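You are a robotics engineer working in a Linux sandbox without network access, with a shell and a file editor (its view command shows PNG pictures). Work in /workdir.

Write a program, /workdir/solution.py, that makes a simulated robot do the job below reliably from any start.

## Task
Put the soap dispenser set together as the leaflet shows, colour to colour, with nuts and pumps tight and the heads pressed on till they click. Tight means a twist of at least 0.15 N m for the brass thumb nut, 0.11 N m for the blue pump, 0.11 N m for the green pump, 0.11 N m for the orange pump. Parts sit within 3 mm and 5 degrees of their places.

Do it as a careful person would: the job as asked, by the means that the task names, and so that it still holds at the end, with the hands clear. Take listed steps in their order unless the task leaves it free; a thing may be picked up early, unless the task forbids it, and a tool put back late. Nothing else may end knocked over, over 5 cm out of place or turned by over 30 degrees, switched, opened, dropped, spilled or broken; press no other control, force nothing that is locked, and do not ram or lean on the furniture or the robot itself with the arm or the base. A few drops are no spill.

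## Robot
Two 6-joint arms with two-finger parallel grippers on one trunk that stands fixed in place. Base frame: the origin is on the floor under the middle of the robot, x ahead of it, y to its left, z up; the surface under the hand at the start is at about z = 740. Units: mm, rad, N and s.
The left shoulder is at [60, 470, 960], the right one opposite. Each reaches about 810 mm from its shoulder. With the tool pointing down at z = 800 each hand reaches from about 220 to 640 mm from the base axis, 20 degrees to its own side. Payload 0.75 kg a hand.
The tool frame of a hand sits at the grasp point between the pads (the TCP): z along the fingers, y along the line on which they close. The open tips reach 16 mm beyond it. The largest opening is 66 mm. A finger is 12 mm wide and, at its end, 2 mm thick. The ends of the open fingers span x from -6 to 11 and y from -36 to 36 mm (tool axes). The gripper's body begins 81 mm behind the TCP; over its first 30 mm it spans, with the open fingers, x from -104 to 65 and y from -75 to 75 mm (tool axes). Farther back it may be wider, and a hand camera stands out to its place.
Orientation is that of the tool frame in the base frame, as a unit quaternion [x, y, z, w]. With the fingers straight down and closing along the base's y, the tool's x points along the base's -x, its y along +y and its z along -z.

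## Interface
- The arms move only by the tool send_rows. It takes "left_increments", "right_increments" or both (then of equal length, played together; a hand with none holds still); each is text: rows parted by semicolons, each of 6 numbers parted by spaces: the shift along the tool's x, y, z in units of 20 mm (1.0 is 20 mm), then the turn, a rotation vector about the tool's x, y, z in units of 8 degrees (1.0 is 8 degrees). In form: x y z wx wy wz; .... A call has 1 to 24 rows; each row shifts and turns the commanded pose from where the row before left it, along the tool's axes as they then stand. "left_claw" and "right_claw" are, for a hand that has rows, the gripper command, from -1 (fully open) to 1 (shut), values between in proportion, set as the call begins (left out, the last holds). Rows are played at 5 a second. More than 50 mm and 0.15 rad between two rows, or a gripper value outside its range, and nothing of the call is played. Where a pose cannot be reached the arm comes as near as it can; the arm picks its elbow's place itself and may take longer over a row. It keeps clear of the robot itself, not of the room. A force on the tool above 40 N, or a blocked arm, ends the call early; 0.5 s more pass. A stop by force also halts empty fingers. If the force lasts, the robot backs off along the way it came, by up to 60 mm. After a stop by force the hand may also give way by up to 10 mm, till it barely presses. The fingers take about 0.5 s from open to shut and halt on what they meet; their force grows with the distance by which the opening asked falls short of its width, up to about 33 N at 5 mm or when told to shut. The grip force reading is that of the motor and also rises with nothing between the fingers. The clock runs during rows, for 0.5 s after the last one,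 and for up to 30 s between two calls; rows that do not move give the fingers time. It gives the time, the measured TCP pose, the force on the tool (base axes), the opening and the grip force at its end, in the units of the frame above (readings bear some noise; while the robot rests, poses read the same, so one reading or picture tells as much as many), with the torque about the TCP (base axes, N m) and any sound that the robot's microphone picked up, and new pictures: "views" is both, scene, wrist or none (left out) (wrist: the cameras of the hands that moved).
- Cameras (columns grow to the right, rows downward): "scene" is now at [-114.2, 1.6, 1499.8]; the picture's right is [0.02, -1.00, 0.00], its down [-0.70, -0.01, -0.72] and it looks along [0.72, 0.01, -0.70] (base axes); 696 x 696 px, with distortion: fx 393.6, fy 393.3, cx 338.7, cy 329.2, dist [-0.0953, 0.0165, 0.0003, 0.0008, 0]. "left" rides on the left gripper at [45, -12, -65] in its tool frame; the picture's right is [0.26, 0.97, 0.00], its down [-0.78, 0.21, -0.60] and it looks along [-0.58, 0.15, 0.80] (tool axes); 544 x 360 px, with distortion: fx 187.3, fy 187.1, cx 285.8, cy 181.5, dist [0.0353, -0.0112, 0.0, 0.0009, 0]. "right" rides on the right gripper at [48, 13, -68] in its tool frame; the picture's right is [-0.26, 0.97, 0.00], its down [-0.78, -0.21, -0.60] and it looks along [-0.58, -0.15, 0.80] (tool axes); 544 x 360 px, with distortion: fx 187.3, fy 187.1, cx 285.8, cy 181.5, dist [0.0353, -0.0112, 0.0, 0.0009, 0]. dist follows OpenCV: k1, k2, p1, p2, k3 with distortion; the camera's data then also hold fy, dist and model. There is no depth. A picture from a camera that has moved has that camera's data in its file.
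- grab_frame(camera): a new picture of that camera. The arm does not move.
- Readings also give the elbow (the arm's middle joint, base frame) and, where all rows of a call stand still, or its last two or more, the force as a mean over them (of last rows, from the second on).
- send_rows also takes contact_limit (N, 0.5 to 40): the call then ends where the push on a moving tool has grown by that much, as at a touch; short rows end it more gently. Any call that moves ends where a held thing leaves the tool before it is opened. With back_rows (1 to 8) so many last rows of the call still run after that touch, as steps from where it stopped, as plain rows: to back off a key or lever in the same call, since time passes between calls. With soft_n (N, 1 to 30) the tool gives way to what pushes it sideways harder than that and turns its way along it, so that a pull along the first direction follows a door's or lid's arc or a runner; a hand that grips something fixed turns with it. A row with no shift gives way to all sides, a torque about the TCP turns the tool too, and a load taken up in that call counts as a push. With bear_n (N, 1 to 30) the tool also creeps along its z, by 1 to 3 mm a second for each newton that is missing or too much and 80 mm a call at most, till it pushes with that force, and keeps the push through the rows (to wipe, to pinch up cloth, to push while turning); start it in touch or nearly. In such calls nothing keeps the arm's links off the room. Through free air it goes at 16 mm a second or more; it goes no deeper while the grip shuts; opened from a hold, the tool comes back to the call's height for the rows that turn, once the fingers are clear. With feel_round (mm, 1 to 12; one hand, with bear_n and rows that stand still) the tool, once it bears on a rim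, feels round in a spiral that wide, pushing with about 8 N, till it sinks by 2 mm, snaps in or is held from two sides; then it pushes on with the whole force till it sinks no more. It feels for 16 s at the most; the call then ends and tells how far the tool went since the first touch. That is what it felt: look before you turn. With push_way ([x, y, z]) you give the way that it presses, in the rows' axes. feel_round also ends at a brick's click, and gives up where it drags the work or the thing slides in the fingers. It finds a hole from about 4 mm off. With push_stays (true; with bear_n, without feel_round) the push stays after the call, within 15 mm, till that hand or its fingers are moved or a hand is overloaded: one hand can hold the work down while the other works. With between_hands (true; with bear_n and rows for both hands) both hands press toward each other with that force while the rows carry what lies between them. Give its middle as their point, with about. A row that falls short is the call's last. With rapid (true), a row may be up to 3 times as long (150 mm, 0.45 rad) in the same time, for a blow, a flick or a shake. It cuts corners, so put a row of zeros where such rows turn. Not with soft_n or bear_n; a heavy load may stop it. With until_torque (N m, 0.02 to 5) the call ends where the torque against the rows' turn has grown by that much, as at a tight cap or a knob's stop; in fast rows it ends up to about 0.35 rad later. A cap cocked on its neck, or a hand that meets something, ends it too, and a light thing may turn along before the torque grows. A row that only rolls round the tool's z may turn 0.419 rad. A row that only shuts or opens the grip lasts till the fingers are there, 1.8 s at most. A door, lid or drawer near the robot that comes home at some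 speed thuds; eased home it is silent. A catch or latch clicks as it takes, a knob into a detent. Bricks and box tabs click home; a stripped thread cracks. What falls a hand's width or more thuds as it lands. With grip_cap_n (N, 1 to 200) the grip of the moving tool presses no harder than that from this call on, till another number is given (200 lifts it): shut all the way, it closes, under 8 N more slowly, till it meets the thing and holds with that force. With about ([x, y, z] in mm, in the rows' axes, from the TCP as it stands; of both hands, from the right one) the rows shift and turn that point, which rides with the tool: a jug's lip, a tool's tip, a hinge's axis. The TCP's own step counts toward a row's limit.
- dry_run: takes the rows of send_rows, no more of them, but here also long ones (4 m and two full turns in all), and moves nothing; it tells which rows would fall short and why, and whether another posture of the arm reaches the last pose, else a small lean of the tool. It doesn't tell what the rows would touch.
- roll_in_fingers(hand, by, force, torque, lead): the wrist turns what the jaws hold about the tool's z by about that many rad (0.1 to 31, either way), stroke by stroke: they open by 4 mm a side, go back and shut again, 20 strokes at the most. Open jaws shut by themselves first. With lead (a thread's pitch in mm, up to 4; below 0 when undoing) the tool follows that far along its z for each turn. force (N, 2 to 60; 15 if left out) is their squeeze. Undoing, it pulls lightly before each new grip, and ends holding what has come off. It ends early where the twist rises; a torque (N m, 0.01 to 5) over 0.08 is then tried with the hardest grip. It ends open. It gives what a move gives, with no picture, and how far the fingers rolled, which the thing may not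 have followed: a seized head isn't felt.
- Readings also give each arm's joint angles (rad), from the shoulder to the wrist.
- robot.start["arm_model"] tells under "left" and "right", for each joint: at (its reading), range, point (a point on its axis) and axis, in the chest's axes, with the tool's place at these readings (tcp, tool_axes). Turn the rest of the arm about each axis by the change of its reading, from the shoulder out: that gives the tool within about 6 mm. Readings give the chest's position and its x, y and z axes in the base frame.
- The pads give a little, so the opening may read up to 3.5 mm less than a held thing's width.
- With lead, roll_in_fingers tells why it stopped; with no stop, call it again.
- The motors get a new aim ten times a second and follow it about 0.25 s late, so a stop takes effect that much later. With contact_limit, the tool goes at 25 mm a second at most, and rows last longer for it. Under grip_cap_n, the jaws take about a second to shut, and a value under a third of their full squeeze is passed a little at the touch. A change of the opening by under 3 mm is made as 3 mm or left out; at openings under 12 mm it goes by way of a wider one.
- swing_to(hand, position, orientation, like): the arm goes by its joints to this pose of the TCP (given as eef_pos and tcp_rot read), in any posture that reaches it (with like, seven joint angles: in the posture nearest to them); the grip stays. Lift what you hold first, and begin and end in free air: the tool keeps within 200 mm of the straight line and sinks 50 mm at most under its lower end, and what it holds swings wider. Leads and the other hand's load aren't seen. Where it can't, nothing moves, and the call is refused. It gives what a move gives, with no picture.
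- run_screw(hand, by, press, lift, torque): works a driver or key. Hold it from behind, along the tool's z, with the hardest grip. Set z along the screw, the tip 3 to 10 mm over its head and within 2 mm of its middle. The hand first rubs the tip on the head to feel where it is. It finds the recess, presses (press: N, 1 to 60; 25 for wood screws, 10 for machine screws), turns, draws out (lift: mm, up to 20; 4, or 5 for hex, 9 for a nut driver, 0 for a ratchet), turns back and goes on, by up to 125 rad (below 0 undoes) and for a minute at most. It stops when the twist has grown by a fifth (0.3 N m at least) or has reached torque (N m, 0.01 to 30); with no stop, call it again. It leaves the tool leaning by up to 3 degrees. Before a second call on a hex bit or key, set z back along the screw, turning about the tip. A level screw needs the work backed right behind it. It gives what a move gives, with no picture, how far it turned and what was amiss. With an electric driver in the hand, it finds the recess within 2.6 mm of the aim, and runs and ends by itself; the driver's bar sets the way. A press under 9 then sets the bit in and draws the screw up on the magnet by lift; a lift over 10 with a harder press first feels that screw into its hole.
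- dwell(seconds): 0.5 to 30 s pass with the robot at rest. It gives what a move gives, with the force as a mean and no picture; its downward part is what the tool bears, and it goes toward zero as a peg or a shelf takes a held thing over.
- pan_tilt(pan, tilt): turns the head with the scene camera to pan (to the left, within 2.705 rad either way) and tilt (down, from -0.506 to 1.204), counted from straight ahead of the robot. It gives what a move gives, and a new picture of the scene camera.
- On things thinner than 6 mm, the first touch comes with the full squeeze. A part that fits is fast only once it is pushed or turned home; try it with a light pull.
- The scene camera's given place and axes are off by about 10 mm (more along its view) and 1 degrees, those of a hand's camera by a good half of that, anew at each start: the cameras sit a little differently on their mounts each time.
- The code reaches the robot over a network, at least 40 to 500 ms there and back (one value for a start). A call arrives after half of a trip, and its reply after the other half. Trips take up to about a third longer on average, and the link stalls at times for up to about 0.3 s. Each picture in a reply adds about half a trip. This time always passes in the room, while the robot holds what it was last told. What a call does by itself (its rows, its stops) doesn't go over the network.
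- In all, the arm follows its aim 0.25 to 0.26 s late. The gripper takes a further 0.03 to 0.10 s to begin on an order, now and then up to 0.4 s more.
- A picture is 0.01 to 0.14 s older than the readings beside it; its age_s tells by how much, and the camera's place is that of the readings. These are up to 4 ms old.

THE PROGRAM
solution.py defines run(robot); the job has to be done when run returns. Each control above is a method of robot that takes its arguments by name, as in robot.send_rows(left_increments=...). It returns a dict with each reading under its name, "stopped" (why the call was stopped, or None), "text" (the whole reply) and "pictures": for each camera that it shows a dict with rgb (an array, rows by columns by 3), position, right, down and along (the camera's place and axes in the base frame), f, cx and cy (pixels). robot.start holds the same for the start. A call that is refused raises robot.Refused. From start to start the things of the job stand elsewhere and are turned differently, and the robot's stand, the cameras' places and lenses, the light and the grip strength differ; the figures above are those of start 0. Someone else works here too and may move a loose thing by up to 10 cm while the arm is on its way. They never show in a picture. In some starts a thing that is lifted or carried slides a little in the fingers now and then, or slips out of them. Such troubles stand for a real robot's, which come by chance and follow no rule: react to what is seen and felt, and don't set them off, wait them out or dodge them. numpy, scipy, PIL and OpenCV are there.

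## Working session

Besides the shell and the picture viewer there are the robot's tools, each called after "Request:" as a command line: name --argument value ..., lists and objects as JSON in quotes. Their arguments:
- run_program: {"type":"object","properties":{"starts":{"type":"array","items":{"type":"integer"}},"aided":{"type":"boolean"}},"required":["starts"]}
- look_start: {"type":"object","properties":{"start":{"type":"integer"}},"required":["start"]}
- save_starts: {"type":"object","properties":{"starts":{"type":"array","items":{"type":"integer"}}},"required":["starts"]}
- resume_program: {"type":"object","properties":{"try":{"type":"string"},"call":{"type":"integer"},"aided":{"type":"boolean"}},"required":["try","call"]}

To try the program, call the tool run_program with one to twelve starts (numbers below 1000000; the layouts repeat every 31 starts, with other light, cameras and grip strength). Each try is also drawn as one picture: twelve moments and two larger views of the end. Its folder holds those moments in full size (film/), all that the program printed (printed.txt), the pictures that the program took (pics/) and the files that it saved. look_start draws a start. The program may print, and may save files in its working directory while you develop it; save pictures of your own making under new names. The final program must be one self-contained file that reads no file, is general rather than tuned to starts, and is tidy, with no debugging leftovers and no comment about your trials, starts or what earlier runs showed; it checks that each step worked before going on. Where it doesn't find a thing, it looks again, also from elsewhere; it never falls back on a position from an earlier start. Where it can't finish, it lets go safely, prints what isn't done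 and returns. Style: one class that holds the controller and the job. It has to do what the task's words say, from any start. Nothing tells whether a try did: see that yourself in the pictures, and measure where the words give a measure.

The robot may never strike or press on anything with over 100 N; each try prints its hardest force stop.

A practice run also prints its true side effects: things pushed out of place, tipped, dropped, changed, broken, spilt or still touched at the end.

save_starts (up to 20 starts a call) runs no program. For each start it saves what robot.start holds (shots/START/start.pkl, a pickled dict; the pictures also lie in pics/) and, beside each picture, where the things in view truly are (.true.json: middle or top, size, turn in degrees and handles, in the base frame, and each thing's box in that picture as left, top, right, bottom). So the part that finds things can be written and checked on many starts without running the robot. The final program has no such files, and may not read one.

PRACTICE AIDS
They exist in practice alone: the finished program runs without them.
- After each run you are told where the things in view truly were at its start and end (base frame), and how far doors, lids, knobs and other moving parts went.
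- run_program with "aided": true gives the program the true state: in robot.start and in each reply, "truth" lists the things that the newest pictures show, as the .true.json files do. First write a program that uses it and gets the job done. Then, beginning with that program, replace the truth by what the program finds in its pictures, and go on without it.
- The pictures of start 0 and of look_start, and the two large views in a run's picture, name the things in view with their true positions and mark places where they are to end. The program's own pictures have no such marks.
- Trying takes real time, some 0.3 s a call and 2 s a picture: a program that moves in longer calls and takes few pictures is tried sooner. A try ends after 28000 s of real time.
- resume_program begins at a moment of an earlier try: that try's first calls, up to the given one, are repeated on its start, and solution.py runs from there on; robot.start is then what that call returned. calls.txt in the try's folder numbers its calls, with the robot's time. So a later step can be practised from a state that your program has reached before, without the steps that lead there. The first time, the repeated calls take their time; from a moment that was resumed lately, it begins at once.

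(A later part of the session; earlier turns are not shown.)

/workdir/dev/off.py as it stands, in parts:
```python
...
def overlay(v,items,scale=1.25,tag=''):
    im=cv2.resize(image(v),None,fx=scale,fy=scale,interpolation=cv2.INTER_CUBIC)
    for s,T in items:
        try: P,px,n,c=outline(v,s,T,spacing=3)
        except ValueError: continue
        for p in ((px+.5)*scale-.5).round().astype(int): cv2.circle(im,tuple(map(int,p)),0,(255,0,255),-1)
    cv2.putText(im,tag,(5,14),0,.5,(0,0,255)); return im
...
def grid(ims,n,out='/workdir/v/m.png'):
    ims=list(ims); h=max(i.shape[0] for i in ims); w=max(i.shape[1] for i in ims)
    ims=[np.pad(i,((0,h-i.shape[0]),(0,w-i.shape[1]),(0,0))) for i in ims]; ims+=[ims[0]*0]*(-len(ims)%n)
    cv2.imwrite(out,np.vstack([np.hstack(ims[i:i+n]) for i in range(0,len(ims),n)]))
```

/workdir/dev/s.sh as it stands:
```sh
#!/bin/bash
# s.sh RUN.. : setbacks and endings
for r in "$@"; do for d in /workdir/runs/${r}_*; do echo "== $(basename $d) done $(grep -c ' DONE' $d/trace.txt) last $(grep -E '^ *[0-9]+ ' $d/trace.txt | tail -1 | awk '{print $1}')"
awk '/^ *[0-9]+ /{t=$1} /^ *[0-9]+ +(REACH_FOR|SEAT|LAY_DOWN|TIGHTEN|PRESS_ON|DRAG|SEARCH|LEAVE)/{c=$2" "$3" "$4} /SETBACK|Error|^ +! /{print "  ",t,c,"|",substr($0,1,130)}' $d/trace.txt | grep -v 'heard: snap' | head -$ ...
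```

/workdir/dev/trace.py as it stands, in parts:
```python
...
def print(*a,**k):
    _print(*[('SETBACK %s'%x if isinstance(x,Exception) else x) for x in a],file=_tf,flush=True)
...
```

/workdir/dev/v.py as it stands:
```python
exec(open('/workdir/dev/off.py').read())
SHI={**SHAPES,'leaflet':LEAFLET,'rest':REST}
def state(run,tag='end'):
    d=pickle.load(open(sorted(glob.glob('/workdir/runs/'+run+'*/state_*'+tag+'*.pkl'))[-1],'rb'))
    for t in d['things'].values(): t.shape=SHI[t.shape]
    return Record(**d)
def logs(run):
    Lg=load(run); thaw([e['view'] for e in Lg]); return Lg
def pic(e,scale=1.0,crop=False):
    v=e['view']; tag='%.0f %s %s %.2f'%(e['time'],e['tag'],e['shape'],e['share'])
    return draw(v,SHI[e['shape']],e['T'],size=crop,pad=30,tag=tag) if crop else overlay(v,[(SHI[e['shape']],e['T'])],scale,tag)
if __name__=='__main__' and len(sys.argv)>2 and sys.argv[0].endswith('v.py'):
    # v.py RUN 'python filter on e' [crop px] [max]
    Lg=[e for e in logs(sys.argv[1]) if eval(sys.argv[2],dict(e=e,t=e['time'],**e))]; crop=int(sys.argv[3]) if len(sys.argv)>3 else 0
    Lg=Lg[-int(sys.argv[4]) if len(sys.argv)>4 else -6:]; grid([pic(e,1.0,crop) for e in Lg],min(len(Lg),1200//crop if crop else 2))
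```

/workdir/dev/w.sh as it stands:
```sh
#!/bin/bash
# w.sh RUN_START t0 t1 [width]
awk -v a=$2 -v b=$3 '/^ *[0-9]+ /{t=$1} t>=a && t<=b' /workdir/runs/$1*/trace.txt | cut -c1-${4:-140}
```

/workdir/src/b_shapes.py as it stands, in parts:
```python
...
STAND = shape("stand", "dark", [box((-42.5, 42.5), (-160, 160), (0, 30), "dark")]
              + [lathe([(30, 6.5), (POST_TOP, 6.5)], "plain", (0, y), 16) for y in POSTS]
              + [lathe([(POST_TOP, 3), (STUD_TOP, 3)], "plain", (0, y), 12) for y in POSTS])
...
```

Request:
run_program --starts '[135,136,152,153,132,124,128,137]' --aided true

```text
start 135: the program ran to its end; ended at 2439 s after 1440 calls; force stops 0; side effects: none; picture: runs/063_start135/film.png
truly, at the start (base frame, mm): neck bar middle [353.0, 41.0, 759.0], turned -74.0 degrees; blue dispenser bottle middle [576.0, 190.0, 800.0], turned 151.0 degrees; green dispenser bottle middle [622.0, -24.0, 800.0], turned -19.0 degrees; orange dispenser bottle middle [458.0, 353.0, 800.0], turned 14.0 degrees; brass thumb nut middle [392.0, 288.0, 748.0], turned -172.0 degrees; brass thumb nut middle [484.0, 171.0, 748.0], turned 85.0 degrees; blue pump middle [454.0, -372.0, 754.0], turned 89.0 degrees; blue pump head middle [310.0, -246.0, 751.0], turned -100.0 degrees; green pump middle [487.0, -444.0, 754.0], turned -180.0 degrees; green pump head middle [633.0, -284.0, 751.0], turned -139.0 degrees; orange pump middle [681.0, -159.0, 754.0], turned -63.0 degrees; orange pump head middle [620.0, -368.0, 751.0], turned -47.0 degrees; bar rest middle [353.0, 41.0, 748.0], turned -74.0 degrees; dispenser stand middle [518.0, -50.0, 803.0], turned -90.0 degrees; peg board middle [398.0, -360.0, 752.0], turned -90.0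 degrees; pump holder middle [538.0, -370.0, 794.0], turned -90.0 degrees
truly, at the end (base frame, mm): neck bar middle [520.0, -48.0, 850.0], turned -90.0 degrees; blue dispenser bottle middle [518.0, 36.0, 810.0], turned 90.0 degrees; green dispenser bottle middle [520.0, -48.0, 810.0], turned -89.0 degrees; orange dispenser bottle middle [518.0, -134.0, 810.0], turned 91.0 degrees; brass thumb nut middle [519.0, 94.0, 862.0], turned 175.0 degrees; brass thumb nut middle [519.0, -192.0, 862.0], turned 30.0 degrees; blue pump middle [518.0, 36.0, 826.0], turned 48.0 degrees; blue pump head middle [507.0, 37.0, 894.0], turned -91.0 degrees; green pump middle [520.0, -48.0, 826.0], turned -44.0 degrees; green pump head middle [508.0, -49.0, 893.0], turned -89.0 degrees; orange pump middle [518.0, -134.0, 826.0], turned 16.0 degrees; orange pump head middle [507.0, -134.0, 893.0], turned -91.0 degrees; pump holder middle [538.0, -370.0, 794.0], turned -90.0 degrees; peg board middle [398.0, -360.0, 752.0], turned -90.0 degrees
12 done; real 3059

start 136: the program ran to its end; ended at 3500 s after 1688 calls; force stops 0; side effects: none; picture: runs/063_start136/film.png
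truly, at the start (base frame, mm): neck bar middle [281.0, 126.0, 759.0], turned -95.0 degrees; blue dispenser bottle middle [527.0, 394.0, 800.0], turned 32.0 degrees; green dispenser bottle middle [566.0, 191.0, 800.0], turned 85.0 degrees; orange dispenser bottle middle [298.0, 460.0, 800.0], turned 16.0 degrees; brass thumb nut middle [389.0, -19.0, 748.0], turned -109.0 degrees; brass thumb nut middle [328.0, 372.0, 748.0], turned 106.0 degrees; blue pump middle [547.0, -188.0, 754.0], turned 136.0 degrees; blue pump head middle [583.0, -279.0, 751.0], turned 111.0 degrees; green pump middle [542.0, -88.0, 754.0], turned -113.0 degrees; green pump head middle [299.0, -310.0, 751.0], turned -111.0 degrees; orange pump middle [572.0, 71.0, 754.0], turned 50.0 degrees; orange pump head middle [311.0, -345.0, 751.0], turned 157.0 degrees; peg board middle [314.0, -156.0, 752.0], turned -114.0 degrees; pump holder middle [488.0, -220.0, 794.0], turned -90.0 degrees; dispenser stand middle [468.0, 100.0, 803.0], turned -90.0 degrees; bar rest middle [281.0, 126.0, 748.0], turned -95.0 degrees
truly, at the end (base frame, mm): neck bar middle [454.0, 99.0, 850.0], turned -96.0 degrees; blue dispenser bottle middle [463.0, 184.0, 810.0], turned 84.0 degrees; green dispenser bottle middle [456.0, 99.0, 810.0], turned 80.0 degrees; orange dispenser bottle middle [448.0, 16.0, 810.0], turned 85.0 degrees; brass thumb nut middle [441.0, -42.0, 862.0], turned -158.0 degrees; brass thumb nut middle [469.0, 242.0, 862.0], turned 16.0 degrees; blue pump middle [463.0, 184.0, 826.0], turned -20.0 degrees; blue pump head middle [452.0, 185.0, 893.0], turned -96.0 degrees; green pump middle [456.0, 99.0, 826.0], turned 15.0 degrees; green pump head middle [444.0, 100.0, 894.0], turned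 -95.0 degrees; orange pump middle [448.0, 16.0, 826.0], turned -37.0 degrees; orange pump head middle [437.0, 17.0, 893.0], turned -94.0 degrees
12 done; real 3779

start 152: the program ran to its end; ended at 2316 s after 1231 calls; force stops 0; side effects: none; picture: runs/063_start152/film.png
truly, at the start (base frame, mm): neck bar middle [363.0, 26.0, 759.0], turned -97.0 degrees; blue dispenser bottle middle [539.0, 343.0, 800.0], turned 14.0 degrees; green dispenser bottle middle [362.0, 246.0, 800.0], turned -50.0 degrees; orange dispenser bottle middle [565.0, 251.0, 800.0], turned -140.0 degrees; brass thumb nut middle [602.0, 418.0, 748.0], turned -145.0 degrees; brass thumb nut middle [621.0, 357.0, 748.0], turned -22.0 degrees; blue pump middle [521.0, -393.0, 754.0], turned -9.0 degrees; blue pump head middle [236.0, -197.0, 751.0], turned -167.0 degrees; green pump middle [552.0, 47.0, 754.0], turned -125.0 degrees; green pump head middle [429.0, -427.0, 751.0], turned -156.0 degrees; orange pump middle [314.0, -317.0, 755.0], turned 13.0 degrees; orange pump head middle [437.0, -350.0, 751.0], turned -93.0 degrees; peg board middle [386.0, -325.0, 752.0], turned -80.0 degrees; pump holder middle [525.0, -312.0, 794.0], turned -80.0 degrees; dispenser stand middle [468.0, 0.0, 803.0], turned -90.0 degrees; bar rest middle [363.0, 26.0, 748.0], turned -97.0 degrees
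truly, at the end (base frame, mm): neck bar middle [469.0, 3.0, 850.0], turned -89.0 degrees; blue dispenser bottle middle [467.0, 87.0, 810.0], turned -89.0 degrees; green dispenser bottle middle [467.0, 1.0, 810.0], turned -88.0 degrees; orange dispenser bottle middle [469.0, -83.0, 810.0], turned -89.0 degrees; brass thumb nut middle [466.0, 144.0, 862.0], turned 162.0 degrees; brass thumb nut middle [469.0, -141.0, 862.0], turned -10.0 degrees; blue pump middle [467.0, 87.0, 826.0], turned 26.0 degrees; blue pump head middle [456.0, 87.0, 893.0], turned -88.0 degrees; green pump middle [467.0, 1.0, 826.0], turned 44.0 degrees; green pump head middle [456.0, 0.0, 893.0], turned -88.0 degrees; orange pump middle [469.0, -83.0, 826.0], turned -12.0 degrees; orange pump head middle [458.0, -83.0, 893.0], turned -90.0 degrees
12 done; real 2994

start 153: the program ran to its end; ended at 1589 s after 872 calls; force stops 0; side effects: none; picture: runs/063_start153/film.png
truly, at the start (base frame, mm): neck bar middle [286.0, 48.0, 759.0], turned -83.0 degrees; blue dispenser bottle middle [488.0, 226.0, 800.0], turned 37.0 degrees; green dispenser bottle middle [325.0, 275.0, 800.0], turned 78.0 degrees; orange dispenser bottle middle [377.0, 437.0, 800.0], turned 128.0 degrees; brass thumb nut middle [378.0, 64.0, 748.0], turned -110.0 degrees; brass thumb nut middle [539.0, 373.0, 748.0], turned 127.0 degrees; blue pump middle [459.0, -509.0, 754.0], turned 148.0 degrees; blue pump head middle [275.0, -301.0, 751.0], turned 12.0 degrees; green pump middle [571.0, 32.0, 754.0], turned -88.0 degrees; green pump head middle [385.0, -123.0, 751.0], turned -72.0 degrees; orange pump middle [577.0, -329.0, 754.0], turned 3.0 degrees; orange pump head middle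 [570.0, -114.0, 751.0], turned 133.0 degrees; peg board middle [348.0, -310.0, 752.0], turned -90.0 degrees; dispenser stand middle [468.0, 0.0, 803.0], turned -90.0 degrees; bar rest middle [286.0, 48.0, 748.0], turned -83.0 degrees; pump holder middle [454.0, -365.0, 794.0], turned -101.0 degrees
truly, at the end (base frame, mm): neck bar middle [394.0, 538.0, 743.0], turned 12.0 degrees; blue dispenser bottle middle [468.0, 85.0, 810.0], turned 88.0 degrees; green dispenser bottle middle [469.0, 0.0, 810.0], turned 92.0 degrees; orange dispenser bottle middle [468.0, -84.0, 810.0], turned -91.0 degrees; brass thumb nut middle [362.0, 38.0, 748.0], turned 41.0 degrees; brass thumb nut middle [325.0, 246.0, 748.0], turned 108.0 degrees; blue pump middle [541.0, -143.0, 754.0], turned 90.0 degrees; blue pump head middle [355.0, -28.0, 751.0], turned -134.0 degrees; green pump middle [425.0, 421.0, 754.0], turned 0.0 degrees; green pump head middle [355.0, 100.0, 751.0], turned -44.0 degrees; orange pump middle [301.0, -105.0, 754.0], turned -180.0 degrees; orange pump head middle [305.0, -177.0, 751.0], turned 91.0 degrees; pump holder middle [454.0, -365.0, 794.0], turned -101.0 degrees
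3 done; real 1975

start 132: the program ran to its end; ended at 1336 s after 922 calls; force stops 0; side effects: none; picture: runs/063_start132/film.png
truly, at the start (base frame, mm): neck bar middle [320.0, -66.0, 759.0], turned -88.0 degrees; blue dispenser bottle middle [540.0, 187.0, 800.0], turned -93.0 degrees; green dispenser bottle middle [392.0, 210.0, 800.0], turned 162.0 degrees; orange dispenser bottle middle [576.0, 284.0, 800.0], turned 78.0 degrees; brass thumb nut middle [379.0, 98.0, 748.0], turned 47.0 degrees; brass thumb nut middle [596.0, 46.0, 748.0], turned 101.0 degrees; blue pump middle [612.0, -200.0, 754.0], turned -146.0 degrees; blue pump head middle [299.0, -468.0, 751.0], turned 31.0 degrees; green pump middle [580.0, -267.0, 758.0], turned 51.0 degrees; green pump head middle [617.0, -386.0, 751.0], turned 40.0 degrees; orange pump middle [454.0, -380.0, 752.0], turned -158.0 degrees; orange pump head middle [551.0, -521.0, 751.0], turned -109.0 degrees; peg board middle [351.0, -351.0, 752.0], turned -106.0 degrees; pump holder middle [538.0, -370.0, 794.0], turned -90.0 degrees; bar rest middle [320.0, -66.0, 748.0], turned -88.0 degrees; dispenser stand middle [518.0, -50.0, 803.0], turned -90.0 degrees
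truly, at the end (base frame, mm): neck bar middle [320.0, -66.0, 759.0], turned -88.0 degrees; blue dispenser bottle middle [540.0, 187.0, 800.0], turned -93.0 degrees; green dispenser bottle middle [392.0, 210.0, 800.0], turned 162.0 degrees; orange dispenser bottle middle [576.0, 284.0, 800.0], turned 78.0 degrees; brass thumb nut middle [379.0, 98.0, 748.0], turned 47.0 degrees; brass thumb nut middle [397.0, -13.0, 748.0], turned 95.0 degrees; blue pump middle [439.0, -536.0, 754.0], turned -140.0 degrees; blue pump head middle [299.0, -468.0, 751.0], turned 31.0 degrees; green pump middle [427.0, -152.0, 754.0], turned 1.0 degrees; green pump head middle [617.0, -386.0, 751.0], turned 40.0 degrees; orange pump middle [461.0, -434.0, 754.0], turned -116.0 degrees; orange pump head middle [494.0, -511.0, 751.0], turned -9.0 degrees; pump holder middle [549.0, -369.0, 794.0], turned -78.0 degrees; peg board middle [351.0, -351.0, 752.0], turned -106.0 degrees
0 done; real 1457

start 124: the program ran to its end; ended at 2977 s after 1626 calls; force stops 0; side effects: none; picture: runs/063_start124/film.png
truly, at the start (base frame, mm): neck bar middle [389.0, 44.0, 759.0], turned -93.0 degrees; blue dispenser bottle middle [539.0, 517.0, 800.0], turned 118.0 degrees; green dispenser bottle middle [376.0, 280.0, 800.0], turned -103.0 degrees; orange dispenser bottle middle [583.0, 302.0, 800.0], turned 9.0 degrees; brass thumb nut middle [737.0, 486.0, 748.0], turned -136.0 degrees; brass thumb nut middle [388.0, 457.0, 748.0], turned 48.0 degrees; blue pump middle [567.0, -433.0, 754.0], turned -52.0 degrees; blue pump head middle [356.0, -324.0, 751.0], turned -108.0 degrees; green pump middle [696.0, -386.0, 754.0], turned 108.0 degrees; green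 pump head middle [579.0, -231.0, 751.0], turned -28.0 degrees; orange pump middle [716.0, -273.0, 754.0], turned 82.0 degrees; orange pump head middle [485.0, 55.0, 751.0], turned 49.0 degrees; bar rest middle [389.0, 44.0, 748.0], turned -93.0 degrees; dispenser stand middle [568.0, 50.0, 803.0], turned -90.0 degrees; peg board middle [521.0, -258.0, 752.0], turned -102.0 degrees
truly, at the end (base frame, mm): neck bar middle [548.0, 48.0, 850.0], turned -89.0 degrees; blue dispenser bottle middle [545.0, 135.0, 810.0], turned 91.0 degrees; green dispenser bottle middle [547.0, 50.0, 810.0], turned 90.0 degrees; orange dispenser bottle middle [549.0, -36.0, 810.0], turned -90.0 degrees; brass thumb nut middle [545.0, 193.0, 862.0], turned -173.0 degrees; brass thumb nut middle [549.0, -93.0, 862.0], turned 131.0 degrees; blue pump middle [545.0, 135.0, 826.0], turned 20.0 degrees; blue pump head middle [534.0, 135.0, 893.0], turned -88.0 degrees; green pump middle [547.0, 50.0, 826.0], turned -11.0 degrees; green pump head middle [535.0, 50.0, 893.0], turned -88.0 degrees; orange pump middle [549.0, -36.0, 826.0], turned 8.0 degrees; orange pump head middle [537.0, -36.0, 893.0], turned -89.0 degrees
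12 done; real 3553

start 128: the program ran to its end; ended at 2712 s after 1828 calls; force stops 0; side effects: none; picture: runs/063_start128/film.png
truly, at the start (base frame, mm): neck bar middle [344.0, 144.0, 759.0], turned -99.0 degrees; blue dispenser bottle middle [494.0, 442.0, 800.0], turned -137.0 degrees; green dispenser bottle middle [705.0, 491.0, 800.0], turned -24.0 degrees; orange dispenser bottle middle [356.0, 366.0, 800.0], turned -91.0 degrees; brass thumb nut middle [339.0, 460.0, 748.0], turned 77.0 degrees; brass thumb nut middle [478.0, 342.0, 748.0], turned 67.0 degrees; blue pump middle [703.0, -167.0, 754.0], turned 2.0 degrees; blue pump head middle [311.0, -130.0, 751.0], turned -20.0 degrees; green pump middle [668.0, -116.0, 753.0], turned -5.0 degrees; green pump head middle [313.0, -65.0, 751.0], turned 65.0 degrees; orange pump middle [441.0, 61.0, 754.0], turned 80.0 degrees; orange pump head middle [600.0, 20.0, 751.0], turned 48.0 degrees; peg board middle [398.0, -160.0, 752.0], turned -90.0 degrees; bar rest middle [344.0, 144.0, 748.0], turned -99.0 degrees; dispenser stand middle [518.0, 150.0, 803.0], turned -90.0 degrees; pump holder middle [589.0, -187.0, 794.0], turned -95.0 degrees
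truly, at the end (base frame, mm): neck bar middle [499.0, 150.0, 850.0], turned -96.0 degrees; blue dispenser bottle middle [509.0, 234.0, 810.0], turned -94.0 degrees; green dispenser bottle middle [501.0, 149.0, 810.0], turned -94.0 degrees; orange dispenser bottle middle [493.0, 65.0, 810.0], turned -95.0 degrees; brass thumb nut middle [515.0, 292.0, 862.0], turned -22.0 degrees; brass thumb nut middle [487.0, 7.0, 862.0], turned 124.0 degrees; blue pump middle [703.0, -167.0, 754.0], turned 2.0 degrees; blue pump head middle [311.0, -130.0, 751.0], turned -20.0 degrees; green pump middle [656.0, -150.0, 754.0], turned -82.0 degrees; green pump head middle [313.0, -65.0, 751.0], turned 65.0 degrees; orange pump middle [436.0, 62.0, 754.0], turned 84.0 degrees; orange pump head middle [606.0, 402.0, 748.0], turned -180.0 degrees
6 done; real 2826

start 137: the program ran to its end; ended at 2688 s after 1404 calls; force stops 0; side effects: none; picture: runs/063_start137/film.png
truly, at the start (base frame, mm): neck bar middle [354.0, 69.0, 759.0], turned -97.0 degrees; blue dispenser bottle middle [348.0, 286.0, 800.0], turned -144.0 degrees; green dispenser bottle middle [394.0, 512.0, 800.0], turned 91.0 degrees; orange dispenser bottle middle [592.0, 443.0, 800.0], turned 83.0 degrees; brass thumb nut middle [612.0, 198.0, 748.0], turned 146.0 degrees; brass thumb nut middle [447.0, 296.0, 748.0], turned 22.0 degrees; blue pump middle [697.0, -340.0, 754.0], turned -164.0 degrees; blue pump head middle [315.0, -255.0, 751.0], turned -164.0 degrees; green pump middle [582.0, -170.0, 754.0], turned 174.0 degrees; green pump head middle [367.0, -191.0, 763.0], turned 5.0 degrees; orange pump middle [537.0, -363.0, 754.0], turned 156.0 degrees; orange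 pump head middle [315.0, -172.0, 751.0], turned 166.0 degrees; bar rest middle [354.0, 69.0, 748.0], turned -97.0 degrees; peg board middle [391.0, -240.0, 752.0], turned -85.0 degrees; dispenser stand middle [518.0, 100.0, 803.0], turned -90.0 degrees; pump holder middle [635.0, -239.0, 794.0], turned -101.0 degrees
truly, at the end (base frame, mm): neck bar middle [516.0, 99.0, 850.0], turned -90.0 degrees; blue dispenser bottle middle [518.0, 184.0, 810.0], turned -91.0 degrees; green dispenser bottle middle [517.0, 99.0, 810.0], turned 89.0 degrees; orange dispenser bottle middle [516.0, 14.0, 810.0], turned 89.0 degrees; brass thumb nut middle [516.0, -43.0, 862.0], turned 140.0 degrees; brass thumb nut middle [518.0, 243.0, 862.0], turned -52.0 degrees; blue pump middle [518.0, 184.0, 826.0], turned 25.0 degrees; blue pump head middle [507.0, 185.0, 893.0], turned -91.0 degrees; green pump middle [517.0, 99.0, 826.0], turned 59.0 degrees; green pump head middle [506.0, 99.0, 893.0], turned -90.0 degrees; orange pump middle [516.0, 14.0, 826.0], turned -63.0 degrees; orange pump head middle [504.0, 15.0, 893.0], turned -91.0 degrees
12 done; real 3244
```

```bash
cd /workdir; N=16 dev/s.sh 063 | cut -c1-200
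```

```text
== 063_start124 done 12 last 2973
   557 SEAT neck bar | SETBACK the stand isn't as it was
   687 SEAT neck bar | SETBACK the neck bar doesn't go in
   1194 REACH_FOR right nut | SETBACK the right nut isn't as it was
   1755 SEAT blue pump | SETBACK the blue bottle isn't as it was
   1960 REACH_FOR green pump | SETBACK there is no room to take the green pump that way
   2785 REACH_FOR orange head | SETBACK the right arm can't follow its way
== 063_start128 done 6 last 2708
   1431 SEARCH green pump | SETBACK the blue pump can't be got at
   1436 SEARCH green pump | SETBACK the blue pump can't be got at
   1441 SEARCH green pump | SETBACK the blue pump can't be got at
   1446 SEARCH green pump | SETBACK the blue pump can't be got at
   1451 SEARCH green pump | SETBACK the blue pump can't be got at
   1456 SEARCH green pump | SETBACK the blue pump can't be got at
   1461 SEARCH green pump | SETBACK the blue pump can't be got at
   1466 SEARCH green pump | SETBACK the blue pump can't be got at
   1659 SEARCH pump holder | SETBACK the pump holder can't be put back
   1857 SEARCH pump holder | SETBACK the pump holder can't be put back
   1860 REACH_FOR pump holder | SETBACK the right arm has no free way
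   2064 SEARCH pump holder | SETBACK the pump holder can't be put back
   2250 SEARCH pump holder | SETBACK the pump holder can't be put back
   2438 SEARCH pump holder | SETBACK the pump holder can't be put back
   2507 REACH_FOR pump holder | SETBACK the right arm has no free way
   2708 SEARCH pump holder | SETBACK the pump holder can't be put back
== 063_start132 done 0 last 1333
   628 SEARCH stand  | SETBACK the right nut can't be got at
   701 SEARCH right nut | SETBACK there is no place for the right nut
   717 REACH_FOR right nut | SETBACK there is no room to take the right nut that way
   945 REACH_FOR blue pump | SETBACK the blue pump has slipped in the fingers
   1147 REACH_FOR orange pump | SETBACK the orange pump isn't as it was
   1221 SEARCH orange head | SETBACK the green head can't be got at
   1226 SEARCH orange head | SETBACK the green head can't be got at
   1230 SEARCH orange head | SETBACK the green head can't be got at
   1233 SEARCH orange head | SETBACK the green head can't be got at
   1236 SEARCH orange head | SETBACK the green head can't be got at
   1240 SEARCH orange head | SETBACK the green head can't be got at
   1243 SEARCH orange head | SETBACK the green head can't be got at
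== 063_start135 done 12 last 2436
   347 SEAT orange bottle | SETBACK the orange bottle doesn't go in
   636 SEAT neck bar | SETBACK the neck bar doesn't go in
   1567 SEAT blue pump | SETBACK the blue bottle isn't as it was
== 063_start136 done 12 last 3500
   511 REACH_FOR orange pump | SETBACK there is no room to take the orange pump that way
   532 REACH_FOR orange pump | SETBACK there is no room to take the orange pump that way
   1213 SEAT right nut | SETBACK the right nut has slipped in the fingers
   1782 REACH_FOR blue pump | SETBACK there is no room to take the blue pump that way
   1802 REACH_FOR blue pump | SETBACK there is no room to take the blue pump that way
   2388 REACH_FOR blue head | SETBACK the blue head isn't as it was
   2971 SEARCH orange head | SETBACK the green head can't be got at
== 063_start137 done 12 last 2684
   1672 REACH_FOR green pump | SETBACK there is no room to take the green pump that way
== 063_start152 done 12 last 2313
   455 SEAT neck bar | SETBACK the neck bar doesn't go in
   1317 SEAT blue pump | SETBACK the blue bottle isn't as it was
   2011 LEAVE left blue | SETBACK the blue head doesn't seem to sit right
== 063_start153 done 3 last 1581
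   603 SEAT neck bar | SETBACK the neck bar doesn't go in
   638 LAY_DOWN right right | SETBACK the neck bar has slipped in the fingers
   794 SEAT neck bar | SETBACK the neck bar doesn't go in
   979 SEAT neck bar | SETBACK the neck bar doesn't go in
   983 SEARCH stand  |      ! heard: thud, thud
   1008 LAY_DOWN left left | SETBACK the neck bar isn't in the fingers
   1368 SEARCH orange pump | SETBACK the neck bar can't be got at
   1574 SEARCH orange head | SETBACK the neck bar can't be got at
   1581 SEARCH orange head | SETBACK the neck bar can't be got at
```

```bash
cd /workdir && dev/w.sh 063_start135 215 420 150; dev/w.sh 063_start135 500 760 150
```

```text
 215 grip 0.84/-0.1 gap 6.4 d [ 0.3 -0.2  0.6] [0. 1. 0.] err [1.9 1.9 0.1] l89/89
 218 grip 0.78/-0.3 gap 6.4 d [ 0.   0.1 -0.2] [ 0.  0. -0.] err [ 2.   1.6 -0.1] l90/89
 218 LAY_DOWN right right c8 w8 tilt2 e1.77
 225  grip 0.86/-0.2 gap 6.4 d [ 0.   0.1 -0.4] [-0.  0.  0.] err [1.9 0.9 1. ] l89/88
 233  SEARCH orange pump
 247   found orange pump [ 2.1  1.7 -1.7] l88/88
 247 REACH_FOR orange bottle left c5 w22 tilt59 e1.51
 257  refit orange bottle 0.83/0.2 d [-0.1 -3.5 -0.8] err [-0.5 -2.4  0.5] l1/0
 259  refit orange bottle 0.84/0.3 d [ 0.2 -0.1 -0.1] err [-0.4 -2.3  0.4] l0/0
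 259  refit left nut 0.47/-0.1 d [0. 0. 0.] err [ 0.2 -0.3  1.4] l0/0
 264 grip 0.54/0.6 gap 20.2 d [-1.2  0.2 -0.2] [1. 1. 1.] err [ 0.1 -2.6  1.6] l1/0
 266 grip 0.57/0.6 gap 20.2 d [-0.1  0.   0.2] [0. 0. 0.] err [ 0.3 -1.7  2. ] l1/0
 266 SEAT orange bottle left c5 w22 tilt61 e0.74
 274  grip 0.54/0.4 gap 20.2 d [ 0.2  0.1 -0. ] [ 0. -0. -0.] err [ 3.6 -0.1 -1. ] l0/2
 274  refit stand 0.25/-0.7 d [-1.9  2.1  0.1] err [ 0.1  3.5 -0.1] l0/0
 278  grip 0.56/0.4 gap 20.2 d [ 0.1 -0.1 -0.1] [-0.  0.  0.] err [ 4.2 -0.6 -1. ] l0/1
 278  refit stand 0.75/-0.5 d [-1.   4.4  0.4] err [-1.   7.9  0.4] l0/0
 281  peck [ 3.7 -3.4 20.2]
 286  peck [ 2.1 -1.8 20.8]
 290  peck [ 2.5 -5.7 20.2]
 294  peck [ 6.4  0.4 20.1]
 296  grip 0.64/0.4 gap 20.2 d [ 0.8 -0.3 -1.4] [ 2. -0.  2.] err [ 4.4 -0.8 -1.9] l1/1
 296  refit stand 0.76/-0.7 d [0.6 1.8 0.6] err [-0.4  9.7  0.9] l0/0
 301  peck [-3.4 -2.7 19.7]
 305  peck [ 6.4 -3.8 19.5]
 309  peck [ 0.3  1.7 19.4]
 314  peck [-0.4 -6.1 19. ]
 315  grip 0.64/0.4 gap 20.2 d [ 0.2  0.1 -0.5] [ 0.  0. -0.] err [ 4.1 -1.1 -1.8] l0/3
 315  refit stand 0.74/-1.1 d [0.  2.5 0.7] err [-0.3 12.3  1.6] l0/0
 319  peck [ 9.2  0.9 18.5]
 324  peck [-4.8  0.3 18.8]
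 328  peck [ 7.1 -6.1 18.2]
 332  peck [ 5.2  4.7 19.1]
 334  grip 0.62/0.4 gap 20.2 d [-0.1  0.1 -0.2] [-0.  0.  0.] err [ 5.4 -0.7 -1.1] l0/3
 334  refit stand 0.69/-1.0 d [ 1.6 -1.1 -0.3] err [ 1.3 11.2  1.3] l0/0
 338  peck [-0.9 -4.9 18.6]
 342  peck [11.9 -3.2 19.1]
 347  peck [-0.4  3.8 19.3]
SETBACK the orange bottle doesn't go in
 348 RECOVER orange bottle
 350  SEARCH stand
 374   found stand [ 2.3  1.2 -0.4] l0/0
 374 LAY_DOWN left left c6 w22 tilt60 e1.76
 384  grip 0.65/0.6 gap 20.2 d [-0.1 -0.   0. ] [0. 0. 0.] err [ 5.3 -1.5 -0.7] l0/4
 392  SEARCH orange bottle
 506  refit blue bottle 0.88/-0.1 d [ 0.3 -1.2  0.2] err [1.4 1.2 1.3] l0/0
 508  refit blue bottle 0.90/-0.1 d [ 0.3  0.3 -0.4] err [1.9 1.4 0.9] l0/0
 508  refit stand 0.09/0.0 d [0. 0. 0.] err [ 4.9 -1.3 -1.9] l0/0
 508  refit right nut 0.00/0.0 d [0. 0. 0.] err [1.3 0.2 0.4] l0/0
 513 grip 0.78/-0.1 gap 20.9 d [-0.3  0.   0. ] [0. 0. 2.] err [2.  0.6 1.1] l1/1
 516 grip 0.76/0.0 gap 20.9 d [-0.3  0.   0.4] [-0.  0. -0.] err [1.5 1.2 0.6] l1/1
 516 SEAT blue bottle left c1 w22 tilt31 e1.11
 520  grip 0.67/-0.0 gap 20.9 d [ 0.3 -0.3 -0.2] [ 0. -0.  0.] err [ 1.2  0.3 -0.2] l0/1
 520  refit stand 0.79/-0.5 d [-3.1  1.9  1.6] err [ 1.4  0.3 -0.3] l0/0
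 523  grip 0.66/0.0 gap 20.9 d [ 0.2 -0.1 -0.3] [-0. -0.  0.] err [ 1.1  0.8 -0.9] l1/1
 523  refit stand 0.71/-0.5 d [-0.1  0.8  0. ] err [ 1.1  1.2 -0.3] l0/0
 527  peck [-0.   1.1 12.1]
 531  LEAVE left blue bottle
 535   refit stand 0.70/-0.4 d [-0.6 -0.8  0.3] err [0.7 0.2 0.1] l0/0
 535   refit blue bottle 0.75/-0.2 d [ 0.8 -1.2  0.6] err [0.9 0.9 1.2] l1/0
 535 DONE blue bottle [-1. -1. 70.] yaw 184.0 tilt 0 stand [518.0, -50.0] -90.0 bottle 94.0 real 718
 535 REACH_FOR neck bar right c3 w42 tilt33 e1.27
 542  refit neck bar 0.81/0.1 d [0.1 1.3 0.1] err [1.7 2.3 0.5] l0/0
 544  refit neck bar 0.82/0.1 d [ 0.1 -0.1  0.2] err [1.9 2.1 0.7] l0/0
 544  refit rest 0.66/-0.2 d [-0.4  1.  -0.2] err [0.  6.8 0.1] l0/0
 548 grip 0.70/0.1 gap 41.4 d [-0.8  0.1  0.7] [-0.  0.  0.] err [1.8 1.6 0.6] l0/0
 550 grip 0.90/0.1 gap 41.4 d [-0.1  0.   0.1] [ 0. -0. -0.] err [1.6 2.  0.5] l0/0
 550 SEAT neck bar right c1 w42 tilt33 e1.01
 554  grip 0.36/-0.0 gap 41.4 d [ 0.1  0.  -0.1] [-0.  0.  0.] err [1.6 1.7 0.1] l1/1
 554  PEEK right stand
 557   grip 0.36/0.0 gap 41.4 d [ 0.1  0.  -0.1] [-0. -0.  0.] err [2.4 1.4 0.7] l1/1
 558  refit stand 0.78/-0.1 d [ 0.7  0.9 -0.5] err [ 1.5  1.3 -0.4] l0/0
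 561  grip 0.42/0.0 gap 41.4 d [-0.2 -0.   0.2] [ 0.  0. -0.] err [ 1.9  1.6 -0. ] l0/1
 561  refit stand 0.78/-0.1 d [-0.   0.1 -0. ] err [ 1.5  1.4 -0.5] l0/0
 565  peck [ 1.9  1.3 17.4]
 570  peck [ 0.8  1.1 15.7]
 575  peck [ 2.3  0.8 18.3]
 579  peck [ 3.   6.2 23.1]
 581  grip 0.41/-0.0 gap 41.4 d [-0.   0.  -0.3] [-0.  1.  0.] err [2.3 1.2 0.5] l1/1
 581  refit stand 0.78/-0.1 d [-0.  0. -0.] err [ 1.5  1.4 -0.5] l0/0
 586  peck [-0.8  1.3 17.5]
 590  peck [ 4.1  0.1 19. ]
 595  peck [ 1.   7.2 23.5]
 600  peck [ 0.1 -1.4 16.2]
 602  grip 0.40/-0.0 gap 41.4 d [-0.   0.  -0.1] [0. 1. 0.] err [1.6 1.1 0.6] l1/1
 602  refit stand 0.00/0.0 d [0. 0. 0.] err [ 1.5  1.4 -0.5] l0/0
 606  peck [ 4.8  3.6 23.2]
 611  peck [ 0.7  4.7 21.8]
 616  peck [ 3.3 -0.2 19.9]
 621  peck [ 3.3  6.2 23.6]
 623  grip 0.28/-0.4 gap 41.4 d [0. 0. 0.] [0. 0. 0.] err [2.5 0.9 0.2] l1/1
 623  refit stand 0.00/0.0 d [0. 0. 0.] err [ 1.5  1.4 -0.5] l0/0
 627  peck [-1.3 -0.8 16. ]
 632  peck [ 6.   3.9 22.4]
 636  peck [-0.3  7.6 22.2]
SETBACK the neck bar doesn't go in
 638 RECOVER neck bar
 640  SEARCH stand
 669   found stand [ 1.5  1.3 -0.7] l0/0
 669 LAY_DOWN right right c13 w42 tilt35 e1.30
 676  grip 0.89/0.1 gap 41.4 d [-0.4  0.  -0.2] [-0.  1.  0.] err [1.3 1.7 0.7] l1/1
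 684  SEARCH neck bar
 720   found neck bar [ 1.6  1.1 -0.5] l0/0
 720 REACH_FOR neck bar right c6 w42 tilt18 e1.04
 727  refit neck bar 0.85/0.1 d [0.  0.5 0.9] err [1.6 1.5 0.3] l0/0
 729  refit neck bar 0.87/0.1 d [-0.  -0.1  0.3] err [1.6 1.4 0.7] l0/0
 729  refit rest 0.68/-0.3 d [0.4 0.3 0.1] err [-0.6  6.1  0.2] l0/0
 735 grip 0.75/0.1 gap 41.4 d [-0.1  0.1 -0.3] [-0.  0.  0.] err [1.8 1.6 0.9] l0/0
 737 grip 0.77/0.2 gap 41.4 d [-0.   0.   0.2] [ 0. -0. -0.] err [1.6 2.1 0.7] l1/1
 737 SEAT neck bar right c4 w42 tilt18 e0.65
 741  grip 0.48/0.2 gap 41.4 d [ 0.1 -0.  -0. ] [-0. -0.  0.] err [ 2.   1.5 -0.2] l0/0
 741  PEEK right stand
 744   grip 0.51/0.2 gap 41.4 d [-0.1 -0.  -0. ] [ 0.  0. -0.] err [ 1.6  1.3 -0. ] l1/1
 746  refit stand 0.87/0.2 d [ 0.8 -0.   0. ] err [ 2.2  1.3 -0.7] l0/0
 748  grip 0.49/0.1 gap 41.4 d [ 0.4  0.3 -0.7] [-0.  0.  0.] err [2.  1.3 0.6] l1/1
 748  refit stand 0.87/0.2 d [ 0.  0. -0.] err [ 2.2  1.3 -0.7] l0/0
 753  peck [ 1.7  1.2 19.4]
 758  peck [ 1.8  2.8 23.3]
```

```bash
cd /workdir && dev/w.sh 063_start153 500 1030 130 | grep -v "refit stand\|PEEK" | cut -c1-130
```

```text
 506  refit neck bar 0.85/0.1 d [ 1.1 -0.6 -0.1] err [ 1.5  0.2 -0.7] l0/0
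 508  refit neck bar 0.87/0.1 d [ 0.1  0.4 -0.1] err [ 1.5  0.6 -0.7] l0/0
 508  refit right nut 0.92/0.3 d [-0.9 -1.   0.2] err [ 1.  -1.5  0.1] l0/0
 508  refit rest 0.75/-0.4 d [-0.5  2.5  0.6] err [ 0.7  2.5 -0.1] l0/0
 513 grip 0.78/0.2 gap 41.4 d [ 0.1  0.1 -0.5] [-0.  0.  0.] err [ 1.6  0.1 -0.4] l0/0
 516 grip 0.80/0.1 gap 41.4 d [-0.  0.  0.] [ 0. -0. -0.] err [ 1.1  0.8 -0.4] l1/1
 516 SEAT neck bar right c1 w42 tilt30 e1.02
 519  grip 0.39/0.1 gap 41.4 d [ 0.2  0.  -0.2] [-0. -0.  0.] err [ 1.2 -0.4 -0.6] l0/0
 522   grip 0.40/0.1 gap 41.4 d [-0.  -0.   0.1] [ 0.  0. -0.] err [ 0.2 -0.4 -0.7] l0/1
 526  grip 0.43/0.1 gap 41.4 d [ 0.3  0.2 -0.5] [-0.  0.  0.] err [ 0.9 -1.6 -0.3] l0/1
 531  peck [ 2.7 -0.2 18.6]
 536  peck [ 0.1 -1.3 15.1]
 541  peck [ 1.7 -1.2 18. ]
 546  peck [ 3.   1.8 18.9]
 548  grip 0.43/0.0 gap 41.4 d [-0.  -0.1  0.1] [0. 1. 0.] err [ 1.2 -0.8 -0.8] l1/1
 552  peck [ 1.2 -0.5 17. ]
 557  peck [ 3.3  0.2 19.3]
 562  peck [ 2.4  3.8 23.1]
 566  peck [ 0.3 -2.1 15.5]
 568  grip 0.42/0.0 gap 41.4 d [-0.1  0.  -0.2] [-0.  1.  0.] err [ 1.  -1.1 -0.3] l1/1
 573  peck [ 5.5  3.6 23.2]
 578  peck [ 1.3  4.2 22.2]
 582  peck [ 3.9 -0.2 22.6]
 587  peck [ 3.2  5.9 23. ]
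 589  grip 0.42/0.1 gap 41.4 d [-0.4 -0.1  0.2] [-0.  1.  0.] err [ 0.9 -1.2 -0.9] l1/1
 594  peck [-0.2 -0.7 14.3]
 598  peck [ 7.2  2.4 22.2]
 603  peck [ 0.3  6.9 22.3]
SETBACK the neck bar doesn't go in
 605 RECOVER neck bar
 607  SEARCH stand
 629   found stand [ 1.7 -1.3 -0.2] l0/0
 629 LAY_DOWN right right c10 w42 tilt33 e1.55
 638  grip 0.61/0.3 gap 41.2 d [ 1.4 -0.4  7.3] [0. 3. 0.] err [1.7 2.6 1.5] l2/1
SETBACK the neck bar has slipped in the fingers
 638 RECOVER neck bar
 640 LAY_DOWN right right c13 w42 tilt36 e1.60
 642  grip 0.82/0.1 gap 41.2 d [ 3.1  0.5 -0.2] [ 1. -1. -0.] err [ 1.   0.4 -0.3] l2/2
 649  SEARCH neck bar
 685   found neck bar [1.1 0.1 0.2] l0/0
 685 REACH_FOR neck bar left c4 w42 tilt27 e1.91
 695  refit neck bar 0.89/0.1 d [0.  0.  0.3] err [1.2 0.1 0.5] l0/0
 697  refit neck bar 0.88/0.1 d [-0.1 -0.2 -0.1] err [ 1.1 -0.1  0.4] l0/0
 697  refit right nut 0.89/0.3 d [1.  0.2 0.1] err [ 2.  -1.3  0.2] l0/0
 697  refit rest 0.55/-0.4 d [ 0.8 -6.7  0.5] err [ 1.5 -4.2  0.4] l0/0
 702 grip 0.77/0.1 gap 41.4 d [-0.3  0.  -0.1] [ 0.  0. -0.] err [ 1.1 -0.3  0.6] l0/0
 706 grip 0.86/0.2 gap 41.4 d [0. 0. 0.] [-0. -0.  0.] err [2.3 0.7 0.7] l0/0
 706 SEAT neck bar left c2 w42 tilt27 e0.95
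 709  grip 0.82/0.2 gap 41.4 d [-0.2 -0.   0.2] [-0. -0.  0.] err [ 2.1 -1.2 -0.6] l1/1
 712   grip 0.80/0.1 gap 41.4 d [ 0.1 -0.  -0.1] [ 0.  0. -0.] err [ 2.1 -1.3 -0.6] l0/1
 716  grip 0.75/0.1 gap 41.4 d [ 0.  -0.  -0.1] [ 0.  0. -0.] err [ 1.5 -1.1 -0.1] l0/0
 721  peck [ 1.5 -1.8 17.7]
 726  peck [-0.8  0.5 15.7]
 730  peck [ 1.3 -4.9 23.1]
 735  peck [ 1.1 -0.4 17. ]
 737  grip 0.74/0.1 gap 41.4 d [ 0.2 -0.1 -0.5] [-0.  2.  0.] err [ 1.8 -0.9 -0.1] l2/2
 742  peck [ 0.7 -4.  22.2]
 747  peck [ 3.2 -5.5 22.6]
 752  peck [ 0.4  0.9 15. ]
 756  peck [ 2.1 -5.3 22.6]
 758  grip 0.76/0.1 gap 41.4 d [-0.5  0.1 -0.1] [0. 1. 0.] err [ 2.  -0.9  0.2] l1/1
 763  peck [ 4.3 -2.9 22.8]
 768  peck [-0.9 -0.8 17.2]
 772  peck [ 3.7 -5.  22.9]
 777  peck [ 1.4  0.1 17.5]
 780  grip 0.79/0.1 gap 41.4 d [ 0.2 -0.  -0.6] [ 1.  1. -0.] err [ 1.5 -0.4  0.3] l0/0
 784  peck [-0.3 -4.4 23.1]
 789  peck [ 4.6 -6.  22.1]
 794  peck [-1.9  1.3 18.2]
SETBACK the neck bar doesn't go in
 796 RECOVER neck bar
 798  SEARCH stand
 822   found stand [ 1.1 -0.9 -0.5] l0/0
 822 LAY_DOWN left left c8 w42 tilt32 e1.98
 829  grip 0.64/0.1 gap 41.4 d [-0.4  0.2  0.2] [0. 1. 0.] err [1.  0.4 1. ] l0/0
 837  SEARCH neck bar
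 869   found neck bar [ 1.6 -0.2  0.4] l0/0
 869 REACH_FOR neck bar left c4 w42 tilt33 e1.98
 879  refit neck bar 0.86/0.1 d [-0.2 -0.   0. ] err [ 1.5 -0.2  0.4] l0/0
 881  refit neck bar 0.86/0.2 d [-0.  -0.4 -0.3] err [ 1.5 -0.7  0.1] l0/0
 881  refit right nut 0.88/0.3 d [-0.5  0.4  0. ] err [ 1.6 -0.9  0.2] l1/0
 881  refit rest 0.57/-0.4 d [ 0.5 -1.3 -0.4] err [ 0.9 -4.5  0. ] l0/0
 885 grip 0.74/0.1 gap 41.4 d [-1.3 -0.   0.2] [ 0. -0. -0.] err [0.8 0.2 0.7] l0/0
 890 grip 0.88/0.1 gap 41.4 d [-0.  0.  0.] [-0. -0.  0.] err [1.8 0.6 0.2] l0/1
 890 SEAT neck bar left c4 w42 tilt33 e1.06
 893  grip 0.85/0.1 gap 41.4 d [-0.1  0.   0.2] [ 0. -0. -0.] err [ 2.3 -1.2  0.1] l1/1
 896   grip 0.78/0.1 gap 41.4 d [ 0.1 -0.  -0.2] [-0.  0. -0.] err [ 2.4 -1.2 -0.6] l1/1
 900  grip 0.78/0.1 gap 41.4 d [-0.  0.  0.] [ 0. -0.  0.] err [ 1.  -0.9 -0.3] l0/0
 905  peck [ 0.6  0.4 11.9]
 911  peck [-0.8  0.5 14.7]
 915  peck [ 1.  -0.8 17. ]
 920  peck [ 2.3  0.5 17.6]
 922  grip 0.74/0.2 gap 41.4 d [-0.3  0.   0.3] [-0.  5.  0.] err [ 1.8 -0.9 -0.4] l4/4
 927  peck [-1.5  0.1 15.6]
 932  peck [ 2.7 -3.2 22.9]
 937  peck [-1.5  1.1 18.1]
 942  peck [-1.1 -1.5 14.9]
 944  grip 0.84/0.2 gap 41.4 d [ 0.  -0.  -0.1] [0. 1. 0.] err [ 2.1 -0.4 -0.6] l1/1
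 948  peck [ 2.  -0.2 16.8]
 953  peck [-3.3  0.8 16.2]
 958  peck [ 2.  -3.9 21.4]
 962  peck [ 1.4  2.  19.2]
 964  grip 0.87/0.2 gap 41.4 d [-0.1 -0.  -0.2] [-0.  1.  0.] err [ 2.2 -1.1 -0.5] l1/1
 969  peck [-3.5 -0.9 13.9]
 974  peck [ 2.8 -1.  14.7]
 979  peck [-3.7  1.  14.8]
SETBACK the neck bar doesn't go in
 980 RECOVER neck bar
 983  SEARCH stand
     ! heard: thud, thud
 999   found stand [ 0.8 -1.  -0.5] l0/0
 999 LAY_DOWN left left c8 w42 tilt39 e2.05
1008  grip 0.00/0.0 gap 0.0 d [ 0. -0.  0.] [0. 0. 0.] err [  72.  -534.7  168.7] l1/0
SETBACK the neck bar isn't in the fingers
1008 RECOVER neck bar
1016  SEARCH neck bar
```

```bash
cd /workdir && awk '$2>272 && $2<336' runs/063_start135/calls.txt | grep -i wrist | cut -c1-80; ls runs/063_start135/pics | grep png | awk -F_ '$1>170 && $1<215' | tr '\n' ' '; python dev/v.py 063_start135 "t>270 and t<340" 0 4; python - <<'E'
exec(open('/workdir/dev/v.py').read().split("if __name__")[0])
print([(e['time'],e['tag'],round(e['share'],2)) for e in logs('063_start135')][:10])
E
```

```text
173_right.png 175_right.png 177_right.png 179_right.png 181_right.png 187_left.png 189_left.png 193_left.png 196_left.png 201_left.png 203_left.png 210_left.png [(273.7, 'part', np.float64(0.17)), (273.7, 'part', np.float64(0.14)), (273.7, 'part', np.float64(0.16)), (273.7, 'part', np.float64(0.14)), (273.7, 'part', np.float64(0.16)), (273.7, 'part', np.float64(0.33)), (273.7, 'part', np.float64(0.28)), (273.7, 'part', np.float64(0.24)), (273.7, 'part', np.float64(0.13)), (273.7, 'part', np.float64(0.14))]
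```

```bash
cd /workdir && cat > /tmp/a.py <<'E'
exec(open('/workdir/dev/v.py').read().split("if __name__")[0])
L=[e for e in logs('063_start135') if 270<e['time']<280]; v=L[0]['view']
S=state('063_start135','fit_orange_bottle'); T=S.things['stand'].T
v2=Record(**vars(v)); v2.rgb=v.rgb*2.2
a=overlay(v2,[(STAND,T)],1.1)
ims=[a]+[cv2.resize((255*(cv2.imread('/workdir/runs/063_start135/pics/%s_left.png'%n)/255)**.6).astype('uint8'),None,fx=1.1,fy=1.1) for n in (201,203,210)]
grid(ims,2)
E
python /tmp/a.py
```

```text
(no output)
```

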